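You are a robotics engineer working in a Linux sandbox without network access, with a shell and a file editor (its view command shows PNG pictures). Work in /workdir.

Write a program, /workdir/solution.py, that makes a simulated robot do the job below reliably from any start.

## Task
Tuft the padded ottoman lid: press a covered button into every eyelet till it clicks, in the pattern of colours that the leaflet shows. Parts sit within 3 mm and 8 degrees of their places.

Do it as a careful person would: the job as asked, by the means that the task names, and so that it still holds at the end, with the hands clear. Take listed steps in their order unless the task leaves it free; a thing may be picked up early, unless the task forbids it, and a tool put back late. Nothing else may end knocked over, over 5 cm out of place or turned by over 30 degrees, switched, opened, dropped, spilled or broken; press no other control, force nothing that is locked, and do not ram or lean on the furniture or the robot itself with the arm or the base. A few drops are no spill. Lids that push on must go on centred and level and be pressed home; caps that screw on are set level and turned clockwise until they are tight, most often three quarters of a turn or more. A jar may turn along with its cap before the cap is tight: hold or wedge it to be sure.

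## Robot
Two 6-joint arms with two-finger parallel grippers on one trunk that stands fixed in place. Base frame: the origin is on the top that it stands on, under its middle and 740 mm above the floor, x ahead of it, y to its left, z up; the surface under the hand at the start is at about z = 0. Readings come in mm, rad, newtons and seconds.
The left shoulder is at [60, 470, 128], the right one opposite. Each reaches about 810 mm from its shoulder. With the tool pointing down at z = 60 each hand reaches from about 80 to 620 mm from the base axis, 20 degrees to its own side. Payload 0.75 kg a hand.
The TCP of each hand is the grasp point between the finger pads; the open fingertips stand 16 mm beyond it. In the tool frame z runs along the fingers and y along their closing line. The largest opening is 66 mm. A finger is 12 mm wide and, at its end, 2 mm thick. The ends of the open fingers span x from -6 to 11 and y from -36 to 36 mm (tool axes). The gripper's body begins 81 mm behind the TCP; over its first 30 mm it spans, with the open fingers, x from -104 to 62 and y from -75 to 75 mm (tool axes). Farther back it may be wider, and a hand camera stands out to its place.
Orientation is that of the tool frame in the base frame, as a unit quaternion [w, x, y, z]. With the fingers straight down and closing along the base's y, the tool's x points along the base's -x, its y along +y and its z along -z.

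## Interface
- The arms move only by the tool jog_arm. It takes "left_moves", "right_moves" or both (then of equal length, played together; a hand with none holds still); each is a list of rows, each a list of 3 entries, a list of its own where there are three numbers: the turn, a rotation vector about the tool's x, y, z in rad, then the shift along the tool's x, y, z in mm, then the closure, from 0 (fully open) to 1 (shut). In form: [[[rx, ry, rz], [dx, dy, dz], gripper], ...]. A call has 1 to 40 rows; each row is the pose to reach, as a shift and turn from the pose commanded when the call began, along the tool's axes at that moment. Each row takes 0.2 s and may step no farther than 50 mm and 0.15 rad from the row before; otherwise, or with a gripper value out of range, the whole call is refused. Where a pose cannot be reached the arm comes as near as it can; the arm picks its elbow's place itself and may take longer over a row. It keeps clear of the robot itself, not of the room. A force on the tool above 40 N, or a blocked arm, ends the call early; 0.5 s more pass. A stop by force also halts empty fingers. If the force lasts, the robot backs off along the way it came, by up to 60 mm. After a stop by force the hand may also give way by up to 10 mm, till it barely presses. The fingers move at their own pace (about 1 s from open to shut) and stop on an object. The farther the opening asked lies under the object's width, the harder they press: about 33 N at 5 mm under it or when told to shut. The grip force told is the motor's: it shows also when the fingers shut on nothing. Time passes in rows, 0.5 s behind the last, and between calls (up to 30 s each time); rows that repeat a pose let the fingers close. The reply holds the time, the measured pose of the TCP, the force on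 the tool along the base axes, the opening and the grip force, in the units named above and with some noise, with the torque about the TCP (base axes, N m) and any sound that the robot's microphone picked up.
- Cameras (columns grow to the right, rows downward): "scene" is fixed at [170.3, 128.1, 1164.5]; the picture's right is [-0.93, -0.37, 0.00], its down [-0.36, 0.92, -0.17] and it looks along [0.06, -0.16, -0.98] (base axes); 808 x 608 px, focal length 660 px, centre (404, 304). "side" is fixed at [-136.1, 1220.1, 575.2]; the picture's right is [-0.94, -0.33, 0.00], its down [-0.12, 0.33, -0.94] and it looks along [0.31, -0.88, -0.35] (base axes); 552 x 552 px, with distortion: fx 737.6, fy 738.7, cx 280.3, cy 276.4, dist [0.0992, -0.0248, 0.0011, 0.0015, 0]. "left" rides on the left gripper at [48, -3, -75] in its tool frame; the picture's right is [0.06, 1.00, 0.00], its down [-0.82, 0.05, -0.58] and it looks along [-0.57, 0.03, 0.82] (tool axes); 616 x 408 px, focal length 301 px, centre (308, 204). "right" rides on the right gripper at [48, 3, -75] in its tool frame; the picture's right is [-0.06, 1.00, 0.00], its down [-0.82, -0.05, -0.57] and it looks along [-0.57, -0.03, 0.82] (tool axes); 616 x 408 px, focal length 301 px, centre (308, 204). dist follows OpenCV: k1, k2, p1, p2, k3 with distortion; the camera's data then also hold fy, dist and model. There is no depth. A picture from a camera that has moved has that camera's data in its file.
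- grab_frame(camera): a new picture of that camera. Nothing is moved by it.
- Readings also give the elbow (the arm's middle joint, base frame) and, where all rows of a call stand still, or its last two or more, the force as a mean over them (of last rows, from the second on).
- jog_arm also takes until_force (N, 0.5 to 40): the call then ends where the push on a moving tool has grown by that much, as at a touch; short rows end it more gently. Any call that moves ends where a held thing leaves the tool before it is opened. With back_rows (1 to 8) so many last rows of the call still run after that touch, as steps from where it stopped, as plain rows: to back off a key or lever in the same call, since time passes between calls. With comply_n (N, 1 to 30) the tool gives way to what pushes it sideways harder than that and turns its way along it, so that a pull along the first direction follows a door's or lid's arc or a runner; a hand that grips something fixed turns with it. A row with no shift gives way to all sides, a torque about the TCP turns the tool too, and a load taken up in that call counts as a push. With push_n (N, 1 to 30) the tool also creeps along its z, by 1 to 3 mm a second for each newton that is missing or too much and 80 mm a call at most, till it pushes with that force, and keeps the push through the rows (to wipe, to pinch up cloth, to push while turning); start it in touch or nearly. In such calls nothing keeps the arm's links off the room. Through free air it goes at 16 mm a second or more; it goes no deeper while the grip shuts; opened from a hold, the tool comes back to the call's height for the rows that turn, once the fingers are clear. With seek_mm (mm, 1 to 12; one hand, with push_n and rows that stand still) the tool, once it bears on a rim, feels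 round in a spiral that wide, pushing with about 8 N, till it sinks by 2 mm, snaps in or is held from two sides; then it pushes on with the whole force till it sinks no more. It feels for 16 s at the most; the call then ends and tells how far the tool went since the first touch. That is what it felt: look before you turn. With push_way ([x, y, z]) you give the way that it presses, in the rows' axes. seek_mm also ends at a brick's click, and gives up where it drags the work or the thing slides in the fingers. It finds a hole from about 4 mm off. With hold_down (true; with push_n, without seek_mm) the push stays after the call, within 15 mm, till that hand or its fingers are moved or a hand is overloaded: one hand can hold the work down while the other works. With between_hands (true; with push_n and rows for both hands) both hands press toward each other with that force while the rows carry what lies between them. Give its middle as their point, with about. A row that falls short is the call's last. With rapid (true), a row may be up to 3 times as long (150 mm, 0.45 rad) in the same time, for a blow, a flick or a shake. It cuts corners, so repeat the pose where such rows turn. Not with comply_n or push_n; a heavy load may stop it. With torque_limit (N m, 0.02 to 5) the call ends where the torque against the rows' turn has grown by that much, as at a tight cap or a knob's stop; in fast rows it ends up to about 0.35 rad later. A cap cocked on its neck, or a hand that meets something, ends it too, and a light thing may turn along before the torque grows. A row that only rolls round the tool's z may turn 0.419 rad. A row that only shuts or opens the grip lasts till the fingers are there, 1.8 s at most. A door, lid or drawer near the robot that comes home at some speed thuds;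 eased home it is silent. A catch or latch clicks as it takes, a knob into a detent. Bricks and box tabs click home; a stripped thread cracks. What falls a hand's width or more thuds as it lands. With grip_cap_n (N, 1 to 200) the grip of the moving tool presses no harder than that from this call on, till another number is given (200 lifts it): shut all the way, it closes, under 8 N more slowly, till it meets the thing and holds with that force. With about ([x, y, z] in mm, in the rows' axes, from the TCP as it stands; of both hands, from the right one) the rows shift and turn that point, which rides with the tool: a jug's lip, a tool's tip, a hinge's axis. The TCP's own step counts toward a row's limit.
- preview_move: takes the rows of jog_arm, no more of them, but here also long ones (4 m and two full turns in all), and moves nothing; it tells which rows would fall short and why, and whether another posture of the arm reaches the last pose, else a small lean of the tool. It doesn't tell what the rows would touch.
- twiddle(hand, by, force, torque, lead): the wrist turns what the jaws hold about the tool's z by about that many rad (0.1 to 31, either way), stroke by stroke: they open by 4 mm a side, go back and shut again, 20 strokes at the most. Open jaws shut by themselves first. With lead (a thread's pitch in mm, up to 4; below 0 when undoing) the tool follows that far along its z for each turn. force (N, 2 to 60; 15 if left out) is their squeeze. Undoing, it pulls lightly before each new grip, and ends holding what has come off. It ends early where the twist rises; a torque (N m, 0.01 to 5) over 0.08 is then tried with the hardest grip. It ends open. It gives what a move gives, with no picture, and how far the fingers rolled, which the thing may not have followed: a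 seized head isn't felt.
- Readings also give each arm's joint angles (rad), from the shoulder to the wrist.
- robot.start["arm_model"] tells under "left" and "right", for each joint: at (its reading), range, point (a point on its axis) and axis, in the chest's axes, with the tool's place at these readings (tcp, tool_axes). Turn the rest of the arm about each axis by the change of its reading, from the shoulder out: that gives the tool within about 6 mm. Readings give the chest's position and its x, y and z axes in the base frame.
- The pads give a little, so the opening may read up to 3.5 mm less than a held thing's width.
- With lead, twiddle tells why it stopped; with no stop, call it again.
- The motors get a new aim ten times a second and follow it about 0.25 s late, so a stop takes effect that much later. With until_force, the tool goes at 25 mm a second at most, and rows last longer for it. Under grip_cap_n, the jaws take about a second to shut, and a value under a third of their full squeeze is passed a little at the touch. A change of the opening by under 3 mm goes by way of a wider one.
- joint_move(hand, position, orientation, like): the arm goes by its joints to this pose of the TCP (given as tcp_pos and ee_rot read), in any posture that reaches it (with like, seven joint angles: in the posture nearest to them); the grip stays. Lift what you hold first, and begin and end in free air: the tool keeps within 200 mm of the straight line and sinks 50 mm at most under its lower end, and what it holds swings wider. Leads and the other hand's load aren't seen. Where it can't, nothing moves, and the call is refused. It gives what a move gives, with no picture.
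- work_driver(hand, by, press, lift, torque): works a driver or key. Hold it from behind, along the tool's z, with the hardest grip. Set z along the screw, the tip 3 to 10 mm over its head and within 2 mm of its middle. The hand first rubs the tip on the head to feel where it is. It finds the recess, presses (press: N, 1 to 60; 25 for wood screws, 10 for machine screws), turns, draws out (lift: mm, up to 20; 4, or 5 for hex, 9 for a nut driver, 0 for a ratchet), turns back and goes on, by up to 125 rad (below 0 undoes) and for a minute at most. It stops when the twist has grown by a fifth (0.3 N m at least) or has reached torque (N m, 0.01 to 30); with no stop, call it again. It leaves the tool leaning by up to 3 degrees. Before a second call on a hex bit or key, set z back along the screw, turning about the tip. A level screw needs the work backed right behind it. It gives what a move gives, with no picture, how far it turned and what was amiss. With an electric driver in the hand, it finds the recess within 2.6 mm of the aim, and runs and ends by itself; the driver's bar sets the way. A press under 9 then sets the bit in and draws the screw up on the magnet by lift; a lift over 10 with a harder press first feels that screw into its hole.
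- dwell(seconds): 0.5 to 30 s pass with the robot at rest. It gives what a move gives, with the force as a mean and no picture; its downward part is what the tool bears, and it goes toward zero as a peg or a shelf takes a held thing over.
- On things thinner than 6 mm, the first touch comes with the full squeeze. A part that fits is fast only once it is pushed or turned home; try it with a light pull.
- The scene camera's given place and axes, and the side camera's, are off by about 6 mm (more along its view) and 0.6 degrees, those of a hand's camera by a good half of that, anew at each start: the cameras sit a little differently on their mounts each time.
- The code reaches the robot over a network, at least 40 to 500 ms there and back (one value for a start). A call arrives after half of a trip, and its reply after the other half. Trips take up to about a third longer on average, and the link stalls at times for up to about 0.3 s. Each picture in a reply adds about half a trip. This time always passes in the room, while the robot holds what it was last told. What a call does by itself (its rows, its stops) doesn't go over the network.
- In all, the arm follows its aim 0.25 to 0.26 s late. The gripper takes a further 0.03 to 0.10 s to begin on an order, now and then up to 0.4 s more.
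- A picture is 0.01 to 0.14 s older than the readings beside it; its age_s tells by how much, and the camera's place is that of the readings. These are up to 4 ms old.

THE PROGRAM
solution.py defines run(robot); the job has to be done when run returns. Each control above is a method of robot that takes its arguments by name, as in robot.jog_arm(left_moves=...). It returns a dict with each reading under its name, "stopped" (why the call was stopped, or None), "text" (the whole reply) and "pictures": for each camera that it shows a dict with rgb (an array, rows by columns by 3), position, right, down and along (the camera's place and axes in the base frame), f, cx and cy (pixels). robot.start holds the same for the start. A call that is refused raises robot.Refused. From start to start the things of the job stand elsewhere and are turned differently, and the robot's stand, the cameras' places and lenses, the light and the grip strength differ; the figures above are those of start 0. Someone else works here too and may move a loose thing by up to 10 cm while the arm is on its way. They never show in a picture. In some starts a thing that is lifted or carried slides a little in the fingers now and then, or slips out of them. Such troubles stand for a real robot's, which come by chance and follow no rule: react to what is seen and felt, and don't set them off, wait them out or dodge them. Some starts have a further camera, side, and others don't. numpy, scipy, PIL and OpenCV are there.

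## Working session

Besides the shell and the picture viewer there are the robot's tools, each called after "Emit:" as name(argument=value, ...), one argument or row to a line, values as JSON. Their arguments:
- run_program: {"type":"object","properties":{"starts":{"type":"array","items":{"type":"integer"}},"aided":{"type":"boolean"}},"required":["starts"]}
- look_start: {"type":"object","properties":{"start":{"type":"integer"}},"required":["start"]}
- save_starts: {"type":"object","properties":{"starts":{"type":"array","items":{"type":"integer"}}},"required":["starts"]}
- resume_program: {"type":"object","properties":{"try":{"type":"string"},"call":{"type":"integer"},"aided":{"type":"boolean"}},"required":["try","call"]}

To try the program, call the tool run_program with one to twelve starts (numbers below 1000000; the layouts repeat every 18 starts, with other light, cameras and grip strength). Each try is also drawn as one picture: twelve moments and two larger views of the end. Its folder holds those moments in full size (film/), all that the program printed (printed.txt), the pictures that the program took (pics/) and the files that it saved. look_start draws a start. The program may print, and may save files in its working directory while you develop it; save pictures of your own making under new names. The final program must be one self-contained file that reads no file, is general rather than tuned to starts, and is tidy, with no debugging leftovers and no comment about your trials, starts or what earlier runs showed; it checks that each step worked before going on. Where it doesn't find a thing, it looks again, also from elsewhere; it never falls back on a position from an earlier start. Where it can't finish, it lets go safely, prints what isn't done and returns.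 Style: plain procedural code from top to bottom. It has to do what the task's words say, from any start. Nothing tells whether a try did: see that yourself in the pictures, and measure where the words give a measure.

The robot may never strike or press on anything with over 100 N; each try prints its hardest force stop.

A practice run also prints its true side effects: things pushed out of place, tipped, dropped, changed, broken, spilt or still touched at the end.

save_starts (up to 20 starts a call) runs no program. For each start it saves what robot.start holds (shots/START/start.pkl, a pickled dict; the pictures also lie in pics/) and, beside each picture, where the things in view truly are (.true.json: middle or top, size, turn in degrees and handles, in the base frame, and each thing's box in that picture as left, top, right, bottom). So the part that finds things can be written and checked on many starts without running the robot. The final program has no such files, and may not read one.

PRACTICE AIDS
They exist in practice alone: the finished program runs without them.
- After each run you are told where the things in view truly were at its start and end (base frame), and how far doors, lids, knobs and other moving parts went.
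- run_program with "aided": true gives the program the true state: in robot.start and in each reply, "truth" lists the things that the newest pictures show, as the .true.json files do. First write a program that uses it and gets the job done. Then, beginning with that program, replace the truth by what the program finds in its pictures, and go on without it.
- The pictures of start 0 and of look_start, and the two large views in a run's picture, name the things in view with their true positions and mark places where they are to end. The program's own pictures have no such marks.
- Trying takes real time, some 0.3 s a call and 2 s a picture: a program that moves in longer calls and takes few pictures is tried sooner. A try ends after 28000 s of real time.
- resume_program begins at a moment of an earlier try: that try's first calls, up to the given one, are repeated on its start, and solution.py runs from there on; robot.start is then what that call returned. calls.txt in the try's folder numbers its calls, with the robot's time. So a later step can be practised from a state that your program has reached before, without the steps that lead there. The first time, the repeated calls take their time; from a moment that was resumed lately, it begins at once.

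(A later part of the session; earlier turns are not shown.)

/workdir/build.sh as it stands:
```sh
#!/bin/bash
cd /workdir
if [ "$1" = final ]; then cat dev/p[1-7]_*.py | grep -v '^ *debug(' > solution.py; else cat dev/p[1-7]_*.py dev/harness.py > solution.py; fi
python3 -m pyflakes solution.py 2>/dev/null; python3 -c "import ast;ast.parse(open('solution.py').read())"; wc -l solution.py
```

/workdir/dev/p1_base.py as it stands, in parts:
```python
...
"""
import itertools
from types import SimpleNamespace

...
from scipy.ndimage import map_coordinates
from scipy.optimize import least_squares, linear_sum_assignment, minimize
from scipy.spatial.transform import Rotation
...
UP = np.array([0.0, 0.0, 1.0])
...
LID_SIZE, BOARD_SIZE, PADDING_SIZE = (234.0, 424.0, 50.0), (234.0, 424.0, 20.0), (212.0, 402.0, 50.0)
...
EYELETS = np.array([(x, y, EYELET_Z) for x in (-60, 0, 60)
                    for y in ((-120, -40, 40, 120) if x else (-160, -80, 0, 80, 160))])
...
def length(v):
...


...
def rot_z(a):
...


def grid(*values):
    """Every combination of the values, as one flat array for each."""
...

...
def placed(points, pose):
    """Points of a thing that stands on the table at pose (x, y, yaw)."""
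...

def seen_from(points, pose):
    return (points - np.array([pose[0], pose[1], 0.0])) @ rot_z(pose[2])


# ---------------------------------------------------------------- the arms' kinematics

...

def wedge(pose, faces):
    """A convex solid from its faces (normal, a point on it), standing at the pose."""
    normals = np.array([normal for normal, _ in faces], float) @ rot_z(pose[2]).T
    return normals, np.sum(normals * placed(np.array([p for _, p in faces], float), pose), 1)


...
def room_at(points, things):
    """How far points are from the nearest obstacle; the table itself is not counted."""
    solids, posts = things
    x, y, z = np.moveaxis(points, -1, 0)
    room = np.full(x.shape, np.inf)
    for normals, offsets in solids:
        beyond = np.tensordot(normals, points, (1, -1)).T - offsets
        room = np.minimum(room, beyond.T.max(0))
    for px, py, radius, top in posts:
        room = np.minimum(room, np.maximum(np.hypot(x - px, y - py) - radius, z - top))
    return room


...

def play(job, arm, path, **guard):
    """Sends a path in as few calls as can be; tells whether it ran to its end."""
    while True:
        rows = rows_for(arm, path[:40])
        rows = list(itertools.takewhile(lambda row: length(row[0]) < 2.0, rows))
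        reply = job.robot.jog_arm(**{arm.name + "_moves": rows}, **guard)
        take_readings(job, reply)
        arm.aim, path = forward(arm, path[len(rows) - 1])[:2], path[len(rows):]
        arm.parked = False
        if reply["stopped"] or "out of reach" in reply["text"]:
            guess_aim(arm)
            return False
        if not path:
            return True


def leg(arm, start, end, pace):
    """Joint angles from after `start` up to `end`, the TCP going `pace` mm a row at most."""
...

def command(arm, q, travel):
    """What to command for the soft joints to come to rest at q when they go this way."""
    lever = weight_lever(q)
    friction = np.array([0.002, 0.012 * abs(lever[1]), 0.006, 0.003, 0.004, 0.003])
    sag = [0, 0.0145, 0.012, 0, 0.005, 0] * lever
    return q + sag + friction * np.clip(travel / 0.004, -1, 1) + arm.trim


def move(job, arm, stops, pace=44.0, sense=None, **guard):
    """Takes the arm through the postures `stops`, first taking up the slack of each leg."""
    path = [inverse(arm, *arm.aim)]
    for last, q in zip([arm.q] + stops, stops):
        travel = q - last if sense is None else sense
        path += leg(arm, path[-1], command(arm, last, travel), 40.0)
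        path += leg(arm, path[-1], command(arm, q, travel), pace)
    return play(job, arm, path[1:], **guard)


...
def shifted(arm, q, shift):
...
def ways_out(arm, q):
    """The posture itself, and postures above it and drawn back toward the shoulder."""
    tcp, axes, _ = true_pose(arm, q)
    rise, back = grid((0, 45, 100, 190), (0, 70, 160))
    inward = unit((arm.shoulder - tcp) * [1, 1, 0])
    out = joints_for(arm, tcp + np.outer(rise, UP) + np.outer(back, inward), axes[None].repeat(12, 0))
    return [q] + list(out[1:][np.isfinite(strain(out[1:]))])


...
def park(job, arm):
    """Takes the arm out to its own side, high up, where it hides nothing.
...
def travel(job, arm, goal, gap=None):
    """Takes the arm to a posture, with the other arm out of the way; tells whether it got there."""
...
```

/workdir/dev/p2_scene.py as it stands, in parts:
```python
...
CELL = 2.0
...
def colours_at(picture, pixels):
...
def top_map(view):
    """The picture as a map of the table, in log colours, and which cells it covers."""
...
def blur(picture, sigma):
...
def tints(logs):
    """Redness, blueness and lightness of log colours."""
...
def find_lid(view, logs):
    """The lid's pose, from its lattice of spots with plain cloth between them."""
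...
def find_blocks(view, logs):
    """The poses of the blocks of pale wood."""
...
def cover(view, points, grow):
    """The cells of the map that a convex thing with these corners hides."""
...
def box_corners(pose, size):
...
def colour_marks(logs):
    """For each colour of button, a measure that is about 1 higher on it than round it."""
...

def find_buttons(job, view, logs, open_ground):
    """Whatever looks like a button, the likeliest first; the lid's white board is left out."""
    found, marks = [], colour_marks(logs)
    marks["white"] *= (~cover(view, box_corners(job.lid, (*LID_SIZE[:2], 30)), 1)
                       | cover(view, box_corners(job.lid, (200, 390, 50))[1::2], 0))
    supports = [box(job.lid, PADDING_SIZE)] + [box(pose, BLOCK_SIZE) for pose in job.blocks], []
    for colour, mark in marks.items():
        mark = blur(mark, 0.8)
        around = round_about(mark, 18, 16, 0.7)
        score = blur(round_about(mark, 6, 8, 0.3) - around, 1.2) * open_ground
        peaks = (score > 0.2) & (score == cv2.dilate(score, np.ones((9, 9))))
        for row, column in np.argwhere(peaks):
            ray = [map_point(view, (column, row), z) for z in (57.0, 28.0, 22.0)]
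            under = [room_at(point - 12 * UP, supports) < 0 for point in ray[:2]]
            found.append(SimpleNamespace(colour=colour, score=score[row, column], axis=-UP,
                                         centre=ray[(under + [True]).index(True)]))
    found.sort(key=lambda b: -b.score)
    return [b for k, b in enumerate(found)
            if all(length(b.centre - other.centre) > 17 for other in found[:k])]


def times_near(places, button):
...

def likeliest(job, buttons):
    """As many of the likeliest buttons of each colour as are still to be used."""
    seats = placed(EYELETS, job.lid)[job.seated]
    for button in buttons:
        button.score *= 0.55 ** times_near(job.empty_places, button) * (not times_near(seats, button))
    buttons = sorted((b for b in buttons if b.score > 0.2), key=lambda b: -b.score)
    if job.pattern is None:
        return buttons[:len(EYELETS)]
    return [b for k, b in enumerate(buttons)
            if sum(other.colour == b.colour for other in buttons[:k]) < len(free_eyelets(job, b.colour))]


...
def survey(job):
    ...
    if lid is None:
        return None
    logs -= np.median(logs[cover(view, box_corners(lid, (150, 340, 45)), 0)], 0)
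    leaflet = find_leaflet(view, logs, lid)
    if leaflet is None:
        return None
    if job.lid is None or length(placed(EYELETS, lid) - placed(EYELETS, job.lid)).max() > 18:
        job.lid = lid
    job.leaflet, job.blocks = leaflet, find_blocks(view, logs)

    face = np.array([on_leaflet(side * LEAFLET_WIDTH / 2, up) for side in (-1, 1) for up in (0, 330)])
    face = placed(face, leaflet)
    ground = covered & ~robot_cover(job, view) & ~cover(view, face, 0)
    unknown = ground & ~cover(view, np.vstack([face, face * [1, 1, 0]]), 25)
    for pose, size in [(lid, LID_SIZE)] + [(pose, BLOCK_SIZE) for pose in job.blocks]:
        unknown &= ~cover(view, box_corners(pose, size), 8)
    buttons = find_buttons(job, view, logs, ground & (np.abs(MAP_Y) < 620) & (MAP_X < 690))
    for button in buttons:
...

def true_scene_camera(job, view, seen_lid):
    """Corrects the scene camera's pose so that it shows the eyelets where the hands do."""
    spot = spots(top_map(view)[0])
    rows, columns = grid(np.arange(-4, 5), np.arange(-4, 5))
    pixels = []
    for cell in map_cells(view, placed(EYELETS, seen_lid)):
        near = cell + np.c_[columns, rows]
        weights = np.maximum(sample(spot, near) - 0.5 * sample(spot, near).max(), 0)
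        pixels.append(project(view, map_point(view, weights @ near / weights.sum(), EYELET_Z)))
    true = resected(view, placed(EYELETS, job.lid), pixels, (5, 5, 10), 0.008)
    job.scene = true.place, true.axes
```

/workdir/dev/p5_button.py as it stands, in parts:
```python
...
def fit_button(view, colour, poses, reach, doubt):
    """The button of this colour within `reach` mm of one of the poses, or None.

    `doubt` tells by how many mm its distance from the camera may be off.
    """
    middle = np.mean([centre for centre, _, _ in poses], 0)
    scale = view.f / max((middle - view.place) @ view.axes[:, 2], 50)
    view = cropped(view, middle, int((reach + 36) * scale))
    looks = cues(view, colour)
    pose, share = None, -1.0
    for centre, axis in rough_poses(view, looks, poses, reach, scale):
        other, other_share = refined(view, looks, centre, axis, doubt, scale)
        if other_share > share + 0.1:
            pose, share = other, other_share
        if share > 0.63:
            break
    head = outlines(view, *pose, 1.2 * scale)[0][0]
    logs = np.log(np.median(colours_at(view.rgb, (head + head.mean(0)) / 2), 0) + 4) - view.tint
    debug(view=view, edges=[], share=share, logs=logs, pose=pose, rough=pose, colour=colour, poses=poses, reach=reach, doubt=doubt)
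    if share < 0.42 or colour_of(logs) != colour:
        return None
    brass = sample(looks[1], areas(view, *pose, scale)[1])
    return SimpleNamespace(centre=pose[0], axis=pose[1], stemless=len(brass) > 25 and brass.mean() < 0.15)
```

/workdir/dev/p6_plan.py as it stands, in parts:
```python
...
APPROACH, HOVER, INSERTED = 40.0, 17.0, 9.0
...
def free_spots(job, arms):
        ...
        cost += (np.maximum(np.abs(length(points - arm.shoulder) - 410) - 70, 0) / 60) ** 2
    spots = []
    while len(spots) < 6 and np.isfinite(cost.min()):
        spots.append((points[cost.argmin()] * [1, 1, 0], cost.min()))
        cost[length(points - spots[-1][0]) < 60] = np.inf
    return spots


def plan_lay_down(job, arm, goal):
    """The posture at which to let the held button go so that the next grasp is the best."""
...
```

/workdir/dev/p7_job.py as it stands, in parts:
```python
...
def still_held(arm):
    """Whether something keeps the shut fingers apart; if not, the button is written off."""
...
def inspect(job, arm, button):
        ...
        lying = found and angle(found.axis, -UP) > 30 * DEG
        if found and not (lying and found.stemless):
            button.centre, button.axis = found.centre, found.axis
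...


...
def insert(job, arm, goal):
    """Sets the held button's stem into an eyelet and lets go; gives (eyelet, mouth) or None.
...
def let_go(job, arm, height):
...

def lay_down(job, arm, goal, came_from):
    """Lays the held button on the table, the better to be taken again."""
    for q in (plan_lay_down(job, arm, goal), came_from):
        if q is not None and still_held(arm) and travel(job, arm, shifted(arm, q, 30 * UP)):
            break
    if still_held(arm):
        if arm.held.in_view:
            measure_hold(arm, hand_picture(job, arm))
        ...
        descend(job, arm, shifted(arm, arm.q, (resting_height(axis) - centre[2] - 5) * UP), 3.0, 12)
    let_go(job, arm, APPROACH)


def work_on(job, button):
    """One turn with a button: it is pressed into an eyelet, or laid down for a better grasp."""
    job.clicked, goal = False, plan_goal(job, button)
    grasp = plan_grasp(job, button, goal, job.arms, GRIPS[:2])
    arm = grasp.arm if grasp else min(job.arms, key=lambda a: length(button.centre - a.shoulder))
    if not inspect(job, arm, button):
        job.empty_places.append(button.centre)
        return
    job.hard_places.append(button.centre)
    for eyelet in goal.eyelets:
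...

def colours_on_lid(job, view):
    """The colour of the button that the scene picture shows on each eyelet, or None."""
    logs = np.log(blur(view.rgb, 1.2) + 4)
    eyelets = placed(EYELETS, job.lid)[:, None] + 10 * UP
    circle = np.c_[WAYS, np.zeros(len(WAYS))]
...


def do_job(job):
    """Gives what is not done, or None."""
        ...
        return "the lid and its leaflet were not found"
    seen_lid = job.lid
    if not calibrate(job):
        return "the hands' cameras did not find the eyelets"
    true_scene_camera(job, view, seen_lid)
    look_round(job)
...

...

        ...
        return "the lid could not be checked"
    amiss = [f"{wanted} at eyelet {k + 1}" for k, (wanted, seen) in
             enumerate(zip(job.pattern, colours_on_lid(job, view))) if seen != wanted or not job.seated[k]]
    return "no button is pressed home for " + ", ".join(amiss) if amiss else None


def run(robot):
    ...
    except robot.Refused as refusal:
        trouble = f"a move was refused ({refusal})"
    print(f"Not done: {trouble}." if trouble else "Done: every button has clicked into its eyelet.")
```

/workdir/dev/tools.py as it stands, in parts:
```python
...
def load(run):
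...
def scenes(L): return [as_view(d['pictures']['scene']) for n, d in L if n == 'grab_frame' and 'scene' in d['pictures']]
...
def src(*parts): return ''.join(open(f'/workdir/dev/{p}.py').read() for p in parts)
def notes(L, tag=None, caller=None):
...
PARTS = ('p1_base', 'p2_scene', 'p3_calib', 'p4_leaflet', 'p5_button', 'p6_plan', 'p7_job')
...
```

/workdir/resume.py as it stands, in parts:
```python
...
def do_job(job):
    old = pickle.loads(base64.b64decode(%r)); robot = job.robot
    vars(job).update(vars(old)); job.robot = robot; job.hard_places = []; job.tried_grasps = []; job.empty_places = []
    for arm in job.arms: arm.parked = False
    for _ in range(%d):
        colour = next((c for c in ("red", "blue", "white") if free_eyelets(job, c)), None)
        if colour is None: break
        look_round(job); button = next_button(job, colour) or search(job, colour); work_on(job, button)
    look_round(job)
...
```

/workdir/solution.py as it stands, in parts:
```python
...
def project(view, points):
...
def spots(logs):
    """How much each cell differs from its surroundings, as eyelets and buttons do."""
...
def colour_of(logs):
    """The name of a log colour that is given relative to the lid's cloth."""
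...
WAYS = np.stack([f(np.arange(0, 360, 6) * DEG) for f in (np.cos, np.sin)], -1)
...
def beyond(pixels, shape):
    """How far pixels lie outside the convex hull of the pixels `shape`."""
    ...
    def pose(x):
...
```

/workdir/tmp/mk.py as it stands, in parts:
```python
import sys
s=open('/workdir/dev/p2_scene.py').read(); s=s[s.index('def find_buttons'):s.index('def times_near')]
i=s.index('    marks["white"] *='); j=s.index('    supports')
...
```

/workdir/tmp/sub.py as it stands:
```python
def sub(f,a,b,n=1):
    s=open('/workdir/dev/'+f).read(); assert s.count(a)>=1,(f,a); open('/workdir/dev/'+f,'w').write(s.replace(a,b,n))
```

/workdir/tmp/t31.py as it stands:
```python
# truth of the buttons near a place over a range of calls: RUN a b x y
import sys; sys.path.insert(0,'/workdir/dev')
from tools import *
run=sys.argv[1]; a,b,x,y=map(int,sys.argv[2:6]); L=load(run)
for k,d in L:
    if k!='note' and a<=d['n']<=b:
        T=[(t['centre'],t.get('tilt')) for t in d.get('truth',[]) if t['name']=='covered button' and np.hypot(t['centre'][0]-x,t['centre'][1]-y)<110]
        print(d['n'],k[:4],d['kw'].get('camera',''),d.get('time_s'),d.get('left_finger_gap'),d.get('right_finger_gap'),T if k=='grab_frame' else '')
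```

```bash
cd /workdir; export OMP_NUM_THREADS=1 OPENBLAS_NUM_THREADS=1; cat > tmp/e.py <<'E'
import sys; sys.path.insert(0,'tmp')
from sub import sub
f='p2_scene.py'
sub(f,'''def find_buttons(job, view, logs, open_ground):
    """Whatever looks like a button, the likeliest first; the lid's white board is left out."""
    found, marks = [], colour_marks(logs)
    marks["white"] *= (~cover(view, box_corners(job.lid, (*LID_SIZE[:2], 30)), 1)
                       | cover(view, box_corners(job.lid, (200, 390, 50))[1::2], 0))
''','''def white_on_lid(job, view, logs):
    """The mark of white buttons on the padding: they are lighter and bluer than its cloth."""
    _, blueness, light = tints(logs)
    padding = cover(view, box_corners(job.lid, (200, 390, 50))[1::2], 0)
    return padding * np.clip(14 * blueness, 0, 1.2) * np.clip(6 * (light - blur(light, 20 / CELL)), 0, 1.2)


def find_buttons(job, view, logs, open_ground):
    """Whatever looks like a button, the likeliest first."""
    found, marks = [], colour_marks(logs)
    marks["white"] = np.where(cover(view, box_corners(job.lid, (*LID_SIZE[:2], 30)), 1),
                              white_on_lid(job, view, logs), marks["white"])
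''')
sub(f,'''    job.leaflet, job.blocks = leaflet, find_blocks(view, logs)
''','''    view.lid, job.leaflet, job.blocks = lid, leaflet, find_blocks(view, logs)
''')
sub(f,'def true_scene_camera(job, view, seen_lid):','def true_scene_camera(job, view):')
sub(f,'placed(EYELETS, seen_lid)','placed(EYELETS, view.lid)')
f='p7_job.py'
sub(f,'''    seen_lid = job.lid
''','')
sub(f,'true_scene_camera(job, view, seen_lid)','true_scene_camera(job, view)')
sub(f,'def colours_on_lid(job, view):','def colours_on_lid(view):')
sub(f,'colours_on_lid(job, view))','colours_on_lid(view))')
sub(f,'placed(EYELETS, job.lid)[:, None] + 10 * UP','placed(EYELETS, view.lid)[:, None]')
sub('p5_button.py','share < 0.42','share < 0.55')
E
python3 tmp/e.py; python3 tmp/ev2.py | cut -c1-200; cat > tmp/t25.py <<'E'
import sys; sys.path.insert(0,'/workdir/dev')
from tools import *
exec(src(*PARTS))
out=[]
for run in sys.argv[1:]:
    L=load(run); v=scenes(L)[-1]; job=notes(L,'survey')[-1].job; v.place,v.axes=job.scene
    v.lid=find_lid(v,top_map(v)[0]); s=''.join((c or '-')[0] for c in colours_on_lid(v))
    out.append('%s:%s%.0f'%(run[9:],'' if s=='wbbwrwrwrwbbw' else s+' ',length(placed(EYELETS,v.lid)-placed(EYELETS,job.lid)).max()))
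print(' '.join(out))
E
python3 tmp/t25.py $(ls -d runs/01[789]_*|xargs -n1 basename); for r in 1044 1047 1048 1055 1059; do python3 tmp/tr.py 019_start$r | grep -v '^[0-9]* . \[[^]]*\] I.:t[0-9]* d-\?[0-9] m[0-9]* P.[0-9]* m[0-9]* H[0-9]* d-\?[0-9] d[0-9]* PRESS$' | grep -A1 'DROP\|F' | grep -v '^--' | cut -c1-120; done
```

```text
real 54 missed 0 white median 0.72 0.55w:1050/441 0.56w:1050/486 0.57w:1050/413 0.57w:1050/466 0.62w:1050/499 0.64w:1050/555 0.65w:1059/521 0.68w:1050/466 0.69w:1050/457 0.69w:1055/454 0.71w:1050/475 
fake 22 0.39w:1059/99 0.34w:1059/234 0.31w:1059/99 0.30w:1059/99 0.28w:1059/275 0.27w:1059/99 0.26w:16/123 0.25w:16/123 0.25w:1059/234 0.25w:1059/234
11:2 14:3 15:2 16:4 17:----r-r------ 12 3:5 4:------r------ 11 5:2 6:3 7:------------- 12 8:2 9:2 1008:------------- 12 1009:1 1010:4 1018:5 1020:2 1021:5 1029:4 1030:3 1031:3 1033:1 1035:2 1040:5 1044:3 1047:------------- 13 1048:w---rw---wb-- 12 1050:----r-------- 5 1055:3 1059:3
49 r [460 320 22] Il:t0 d0 Pl23!F(46.0)
61 r [502 310 22] Il:t178 d0 PlS142X LAY d3
80 r [ 96 114 22] Ir:t93 d0 m45 Pl45 m47 H4 d10 DROP [31.2 -5.4 19.1] HNone
106 r [ 494 -256  22] Ir:t150 d1 PrS142X LAY d2
317 b [ 496 -412  22] Ir:t0 d-1 m21 Pr23 DROP [-0. -0.  0.] HNone
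444 w [248 384 22] Il:t0 d0 m21 Pl23 DROP [-10.  -24.3  40.7] HNone
485 w [108 -66 22] Il:t0 d0 m22 Pl23 m22 H7 d6 d3 d8 PRESS
514 w [180 326 22] Il:t0 d0 m20 Pl23 DROP [-34.3 -18.9   5.5] HNone
531 w [264 218 22] Il:t94 d0 m101 Pl98X LAY m100 d4
75 r [168 10 22] Ir:t3 d-1 m23 Pr23 DROP [ -3.2 -19.2  11.5] HNone
92 r [394.3 12.8 57 ] Il:t100 d-1 PrE0X LAY d6
216 b [ 308 -406  22] Ir:t0 d-2 m23 Pr23 DROP [-0. -0.  0.] HNone
232 b [332  75.2 57 ] Ir:t0 Pr23!F(46.3)
241 b [332  75.2 57 ] Ir:t99 d-2 m31 Pl90X LAY m30 d2
368 w [132 296 22] Il:t0 d1 m22 Pl23 DROP [ -3.4 -21.8  42.6] HNone
434 w [ 468 -324  22] Ir:t0 d0 m23 Pr23 DROP [13.5 16.8 22. ] HNone
450 w [443 -98.2 57 ] Ir:t100 d1 m89 Pr90X LAY m87 d6
73 r [212 422 22] Il:t0 d0 m21 Pl23 DROP [31.2 -5.4 19.1] HNone
90 r [400.5 102.1 57 ] Il:t98 d1 m90 Pl90X LAY m90 d4
210 b [ 194 -166  22] Ir:t0 d0 m22 Pr23 DROP [-0. -0.  0.] HNone
227 b [425.7 -41.1 57 ] Ir:t0 d15 d19 d14 PRESS
339 w [278 408 22] Il:t0 d1 m22 Pl23 DROP [-10.  -24.3  40.7] HNone
354 w [122 276 22] Il:t0 d0 m22 Pl23 mF m21 H7 d1 d8 PRESS
380 w [470 406 22] Il:t0 d-1 m23 Pl23 DROP [-34.3 -18.9   5.5] HNone
396 w [428 400 22] Il:t95 d-1 m85 Pl82X LAY m86 d6
71 r [614 164 22] Il:t1 d-1 m21 Pl23 DROP [31.2 -5.4 19.1] HNone
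90 r [ 386.3 -111.2  57 ] Ir:t98 d-1 m91 Pr90X LAY m90 d2
211 b [ 206 -330  22] Ir:t0 d-2 m23 Pr23 DROP [-0. -0.  0.] HNone
276 w [216 310 22] Il:t0 Pl23!F(46.2)
333 w [ 282 -504  22] Ir:t0 d0 m22 Pr23 DROP [-10.  -24.3  40.7] HNone
398 w [172 296 22] Il:t180 d0 PlS135X LAY d1
435 w [140 62 22] Ir:t58 d-3 m29 Pl30 DROP [-34.3 -18.9   5.5] HNone
454 w [340  0.8 57 ] Ir:t167 d-1 PrS128X LAY d0
75 r [592 292 22] Il:t0 Pl23!F(45.8)
83 r [ 238 -358  22] Ir:t0 d0 m22 Pr23 DROP [-31.6 -20.5  41.7] HNone
99 r [ 329.5 -153.1  57 ] Ir:t98 d0 m90 Pr90X LAY m90 d5
258 b [110 -84 22] Il:t0 d-2 m23 Pl23 DROP [ 0. -0.  0.] HNone
275 b [425  34.2 57 ] Ir:t48 d0 m42 Pl45 m41 H11 d6 d2 d6 PRESS
375 w [ 304 -432  22] Ir:t0 d0 m22 Pr23 DROP [ 22.7 -16.9  22.2] HNone
440 w [ 484 -112  22] Ir:t58 d-1 PrE0X LAY d7
457 w [268 398 22] Il:t0 d1 m22 Pl23 DROP [-21.5 -35.   35. ] HNone
473 w [ 96 -142  22] Il:t93 d0 m58 Pr60X LAY m59 d2
```

```bash
cd /workdir; export OMP_NUM_THREADS=1; python3 tmp/v16.py 019_start1047:234,236,243,245 | cut -c1-190; sed -n '/^ 232/,/^ 241/p' runs/019_start1047/trace.txt | cut -c1-150; python3 tmp/t31.py 019_start1047 232 236 332 75 | grep grab
```

```text
019_start1047 234 inspect share 0.78 logs [-0.26  0.    0.49] fit [332.5  74.2  51.1] t0 rough [332.5  74.2  51.1] mid [332.5  74.2  44.3] ([333.0, 68.0, 47.0], 41) dist 180
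019_start1047 234 inspect share 0.78 logs [-0.26  0.    0.49] fit [332.5  74.2  51.1] t0 rough [332.5  74.2  51.1] mid [332.5  74.2  44.3] ([333.0, 68.0, 47.0], 41) dist 180
019_start1047 237 pick share 0.26 logs [-0.27  0.    0.48] fit [335.8  77.1  53.9] t7 rough [335.8  77.1  53.9] mid [334.9  77.3  47.1] ([333.0, 68.0, 47.0], 41) dist 131
019_start1047 244 inspect share 0.97 logs [-0.27  0.    0.49] fit [332.6  77.3  48.7] t99 rough [332.6  77.3  48.7] mid [328.7  71.8  49.8] ([333.0, 68.0, 47.0], 41) dist 205
 232  507 ---- work_on blue [332.   75.2  57. ] score 1.01 loose 8 seated 5
 234  515 inspect True right blue [332.5  74.2  51.1] t0 y-2
 237  523 pick False right [ 1.   0.  14.5] s23 y0.00 rim gap 46 cost 4.6 direct True -> 46.3
 241  532 ---- work_on blue [332.   75.2  57. ] score 1.01 loose 8 seated 5
232 grab scene None None None [([386.0, 23.0, 39.0], 0), ([325.0, -16.0, 39.0], 0), ([333.0, 68.0, 47.0], 41)]
234 grab right None None None [([386.0, 23.0, 39.0], 0), ([325.0, -16.0, 39.0], 0), ([333.0, 68.0, 47.0], 41)]
```

View /workdir/tmp/m0.png

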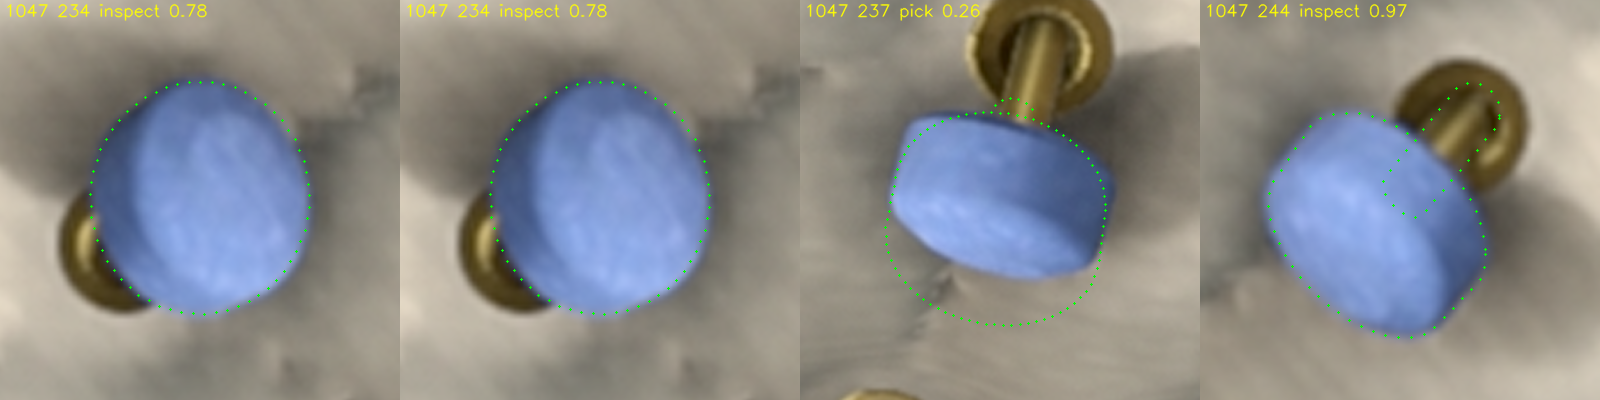

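```bash
cd /workdir; export OMP_NUM_THREADS=1 OPENBLAS_NUM_THREADS=1; cat > tmp/e.py <<'E'
import sys; sys.path.insert(0,'tmp')
from sub import sub
f='p2_scene.py'
sub(f,'''    seats = placed(EYELETS, job.lid)[job.seated]
    for button in buttons:
        button.score *= 0.55 ** times_near(job.empty_places, button) * (not times_near(seats, button))
''','''    for button in buttons:
        button.score *= 0.55 ** times_near(job.empty_places, button) * (not is_seated(job, button))
''')
sub(f,'''def likeliest(job''','''def is_seated(job, button):
    return times_near(placed(EYELETS, job.lid)[job.seated], button) > 0


def likeliest(job''')
f='p7_job.py'
sub(f,'''        if found and not (lying and found.stemless):''','''        if found and not (lying and found.stemless) and not is_seated(job, found):''')
s=open('/workdir/dev/'+f).read(); i=s.index('def colours_on_lid'); j=s.index('def do_job')
s=s[:i]+'''def eyelets_amiss(job, view):
    """The eyelets where no click was heard or the scene picture shows no head of the right colour."""
    logs = np.log(blur(view.rgb, 1.2) + 4)
    circle = np.c_[WAYS, np.zeros(len(WAYS))]
    verdicts = []
    for x, y in itertools.product(range(-16, 17, 4), repeat=2):  # the lid may have slid a little
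        eyelets = placed(EYELETS, job.lid)[:, None] + [x, y, 10]
        heads, cloth = (np.median(colours_at(logs, project(view, eyelets + radius * circle)), 1)
                        for radius in (8.5, 24.0))
        seen = [colour_of(colour) if colour[1] > 0.18 or length(colour - colour[1]) > 0.3 else None
                for colour in heads - cloth]
        verdicts.append([k for k, wanted in enumerate(job.pattern) if seen[k] != wanted or not job.seated[k]])
    return min(verdicts, key=len)


'''+s[j:]
open('/workdir/dev/'+f,'w').write(s)
sub(f,'''    amiss = [f"{wanted} at eyelet {k + 1}" for k, (wanted, seen) in
             enumerate(zip(job.pattern, colours_on_lid(view))) if seen != wanted or not job.seated[k]]
''','''    amiss = [f"{job.pattern[k]} at eyelet {k + 1}" for k in eyelets_amiss(job, view)]
''')
E
python3 tmp/e.py; cat > tmp/t25.py <<'E'
import sys; sys.path.insert(0,'/workdir/dev')
from tools import *
exec(src(*PARTS))
out=[]
for run in sys.argv[1:]:
    L=load(run); S=scenes(L); job=notes(L,'survey')[-1].job
    for v in S: v.place,v.axes=job.scene
    out.append('%s:%s/%s/%d'%(run[9:],eyelets_amiss(job,S[-1]),eyelets_amiss(job,S[-2]),len(eyelets_amiss(job,S[1]))))
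print(' '.join(out))
E
python3 tmp/t25.py $(ls -d runs/01[789]_*|xargs -n1 basename); ./build.sh final; awk 'length>110{print FILENAME": "FNR": "length}' solution.py; cat > tmp/unused.py <<'E'
import ast,re,collections
s=open('/workdir/solution.py').read(); t=ast.parse(s)
loads=collections.Counter(n.id for n in ast.walk(t) if isinstance(n,ast.Name) and isinstance(n.ctx,ast.Load))
for n in t.body:
    names=[n.name] if isinstance(n,ast.FunctionDef) else [x.id for x in ast.walk(n) if isinstance(x,ast.Name) and isinstance(x.ctx,ast.Store)] if isinstance(n,ast.Assign) else [a.asname or a.name for a in n.names] if isinstance(n,(ast.Import,ast.ImportFrom)) else []
    for x in names:
        if not loads[x]: print('unused',x)
top={n.name for n in t.body if isinstance(n,ast.FunctionDef)}
for f in ast.walk(t):
    if isinstance(f,ast.FunctionDef):
        used={n.id for n in ast.walk(f) if isinstance(n,ast.Name) and isinstance(n.ctx,ast.Load)}
        st={n.id for n in ast.walk(f) if isinstance(n,ast.Name) and isinstance(n.ctx,ast.Store)}|{a.arg for a in f.args.args}
        if st-used-{'_'}: print(f.name,'unused',st-used-{'_'})
        if st&top: print(f.name,'shadows',st&top)
E
python3 tmp/unused.py
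```

```text
11:[]/[7]/13 14:[]/[12]/13 15:[]/[9]/13 16:[]/[12]/13 17:[]/[9]/13 3:[]/[0]/13 4:[]/[]/13 5:[]/[5]/13 6:[]/[5]/13 7:[]/[5]/13 8:[]/[5]/11 9:[]/[9]/11 1008:[]/[0]/13 1009:[]/[9]/13 1010:[]/[5]/13 1018:[]/[12]/13 1020:[]/[5]/13 1021:[]/[7]/13 1029:[]/[5]/13 1030:[]/[0]/13 1031:[]/[9]/13 1033:[]/[5]/13 1035:[]/[9]/13 1040:[]/[9]/13 1044:[]/[9]/13 1047:[]/[7]/11 1048:[]/[3]/13 1050:[]/[7]/13 1055:[]/[0]/13 1059:[]/[9]/13
1699 solution.py
unused minimize
unused seen_from
unused run
wedge shadows {'faces'}
room_at shadows {'beyond'}
command shadows {'travel'}
move shadows {'travel'}
ways_out shadows {'rise'}
free_spots shadows {'spots'}
```

```bash
cd /workdir; export OMP_NUM_THREADS=1 OPENBLAS_NUM_THREADS=1; cat > tmp/e.py <<'E'
import sys; sys.path.insert(0,'tmp')
from sub import sub
f='p1_base.py'
sub(f,'least_squares, linear_sum_assignment, minimize','least_squares, linear_sum_assignment')
sub(f,'import itertools\n','import contextlib\nimport itertools\n')
sub(f,'''def seen_from(points, pose):
    return (points - np.array([pose[0], pose[1], 0.0])) @ rot_z(pose[2])


''','')
sub(f,'''def wedge(pose, faces):
    """A convex solid from its faces (normal, a point on it), standing at the pose."""
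    normals = np.array([normal for normal, _ in faces], float) @ rot_z(pose[2]).T
    return normals, np.sum(normals * placed(np.array([p for _, p in faces], float), pose), 1)
''','''def wedge(pose, planes):
    """A convex solid from its planes (normal, a point on it), standing at the pose."""
    normals = np.array([normal for normal, _ in planes], float) @ rot_z(pose[2]).T
    return normals, np.sum(normals * placed(np.array([p for _, p in planes], float), pose), 1)
''')
sub(f,'''        beyond = np.tensordot(normals, points, (1, -1)).T - offsets
        room = np.minimum(room, beyond.T.max(0))
''','''        outside = np.tensordot(normals, points, (1, -1)).T - offsets
        room = np.minimum(room, outside.T.max(0))
''')
sub(f,'def command(arm, q, travel):','def command(arm, q, way):')
sub(f,'np.clip(travel / 0.004, -1, 1)','np.clip(way / 0.004, -1, 1)')
sub(f,'''        travel = q - last if sense is None else sense
        path += leg(arm, path[-1], command(arm, last, travel), 40.0)
        path += leg(arm, path[-1], command(arm, q, travel), pace)
''','''        way = q - last if sense is None else sense
        path += leg(arm, path[-1], command(arm, last, way), 40.0)
        path += leg(arm, path[-1], command(arm, q, way), pace)
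''')
sub(f,'rise, back = grid((0, 45','up, back = grid((0, 45')
sub(f,'np.outer(rise, UP)','np.outer(up, UP)')
sub(f,'def play(job, arm, path, **guard):\n    """Sends a path in as few calls as can be; tells whether it ran to its end."""','def play(job, arm, path, **guard):\n    """Sends a path of joint angles in as few calls as can be; tells whether it ran to its end."""')
f='p6_plan.py'
sub(f,'''    spots = []
    while len(spots) < 6 and np.isfinite(cost.min()):
        spots.append((points[cost.argmin()] * [1, 1, 0], cost.min()))
        cost[length(points - spots[-1][0]) < 60] = np.inf
    return spots
''','''    places = []
    while len(places) < 6 and np.isfinite(cost.min()):
        places.append((points[cost.argmin()] * [1, 1, 0], cost.min()))
        cost[length(points - places[-1][0]) < 60] = np.inf
    return places
''')
f='p7_job.py'
sub(f,'''def lay_down(job, arm, goal, came_from):
    """Lays the held button on the table, the better to be taken again."""
    for q in (plan_lay_down(job, arm, goal), came_from):
        if q is not None and still_held(arm) and travel(job, arm, shifted(arm, q, 30 * UP)):
            break
    if still_held(arm):
''','''def put_down(job, arm):
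    """Lowers the held button until it touches, lets go and lifts the hand clear."""
    if still_held(arm):
''')
sub(f,'''    let_go(job, arm, APPROACH)


''','''    let_go(job, arm, APPROACH)


def lay_down(job, arm, goal, came_from):
    """Lays the held button on the table, the better to be taken again."""
    for q in (plan_lay_down(job, arm, goal), came_from):
        if q is not None and still_held(arm) and travel(job, arm, shifted(arm, q, 30 * UP)):
            break
    put_down(job, arm)


''')
sub(f,'''        trouble = f"a move was refused ({refusal})"
''','''        trouble = f"a move was refused ({refusal}) with {np.sum(~job.seated)} eyelets still empty"
        for arm in job.arms:
            with contextlib.suppress(robot.Refused):
                if arm.held:
                    put_down(job, arm)
                park(job, arm)
''')
E
python3 tmp/e.py; ./build.sh final; python3 tmp/unused.py; awk 'length>108{print FNR": "length}' solution.py; grep -n -i 'debug\|truth\|open(\|pickle\|start [0-9]\|trial' solution.py; cp solution.py bak/solution_final1.py; cp -r dev bak/dev_f
```

```text
1706 solution.py
unused run
1661: 110
```

```bash
cd /workdir; cat > tmp/e.py <<'E'
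import sys; sys.path.insert(0,'tmp')
from sub import sub
sub('p7_job.py','''        verdicts.append([k for k, wanted in enumerate(job.pattern) if seen[k] != wanted or not job.seated[k]])
''','''        verdicts.append([k for k in range(len(EYELETS)) if seen[k] != job.pattern[k] or not job.seated[k]])
''')
E
python3 tmp/e.py; ./build.sh final; cp solution.py bak/solution_final1.py; tail -n 62 solution.py; md5sum solution.py
```

```text
1706 solution.py
        if button is None:
            return
        work_on(job, button)


def eyelets_amiss(job, view):
    """The eyelets where no click was heard or the scene picture shows no head of the right colour."""
    logs = np.log(blur(view.rgb, 1.2) + 4)
    circle = np.c_[WAYS, np.zeros(len(WAYS))]
    verdicts = []
    for x, y in itertools.product(range(-16, 17, 4), repeat=2):  # the lid may have slid a little
        eyelets = placed(EYELETS, job.lid)[:, None] + [x, y, 10]
        heads, cloth = (np.median(colours_at(logs, project(view, eyelets + radius * circle)), 1)
                        for radius in (8.5, 24.0))
        seen = [colour_of(colour) if colour[1] > 0.18 or length(colour - colour[1]) > 0.3 else None
                for colour in heads - cloth]
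        verdicts.append([k for k in range(len(EYELETS)) if seen[k] != job.pattern[k] or not job.seated[k]])
    return min(verdicts, key=len)


def do_job(job):
    """Gives what is not done, or None."""
    view = look_round(job)
    if view is None:
        return "the lid and its leaflet were not found"
    if not calibrate(job):
        return "the hands' cameras did not find the eyelets"
    true_scene_camera(job, view)
    look_round(job)
    job.pattern = read_pattern(job)
    if job.pattern is None:
        return "the leaflet could not be read"

    # The leaflet goes colour by colour, from the fewest buttons to the most.
    for colour in 2 * sorted(sorted(set(job.pattern)), key=job.pattern.count):
        tuft(job, colour)

    view = look_round(job)
    if view is None:
        return "the lid could not be checked"
    amiss = [f"{job.pattern[k]} at eyelet {k + 1}" for k in eyelets_amiss(job, view)]
    return "no button is pressed home for " + ", ".join(amiss) if amiss else None


def run(robot):
    job = SimpleNamespace(
        robot=robot, arms=[new_arm("left"), new_arm("right")], scene=None, lid=None, pattern=None,
        loose=[], seated=np.zeros(len(EYELETS), bool), clicked=False,
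        empty_places=[], hard_places=[], tried_grasps=[])
    take_readings(job, robot.start)
    for arm in job.arms:
        guess_aim(arm)
    try:
        trouble = do_job(job)
    except robot.Refused as refusal:
        trouble = f"a move was refused ({refusal}) with {np.sum(~job.seated)} eyelets still empty"
        for arm in job.arms:
            with contextlib.suppress(robot.Refused):
                if arm.held:
                    put_down(job, arm)
                park(job, arm)
    print(f"Not done: {trouble}." if trouble else "Done: every button has clicked into its eyelet.")
ec09fc8892fe858658265ab49a100996  solution.py
```

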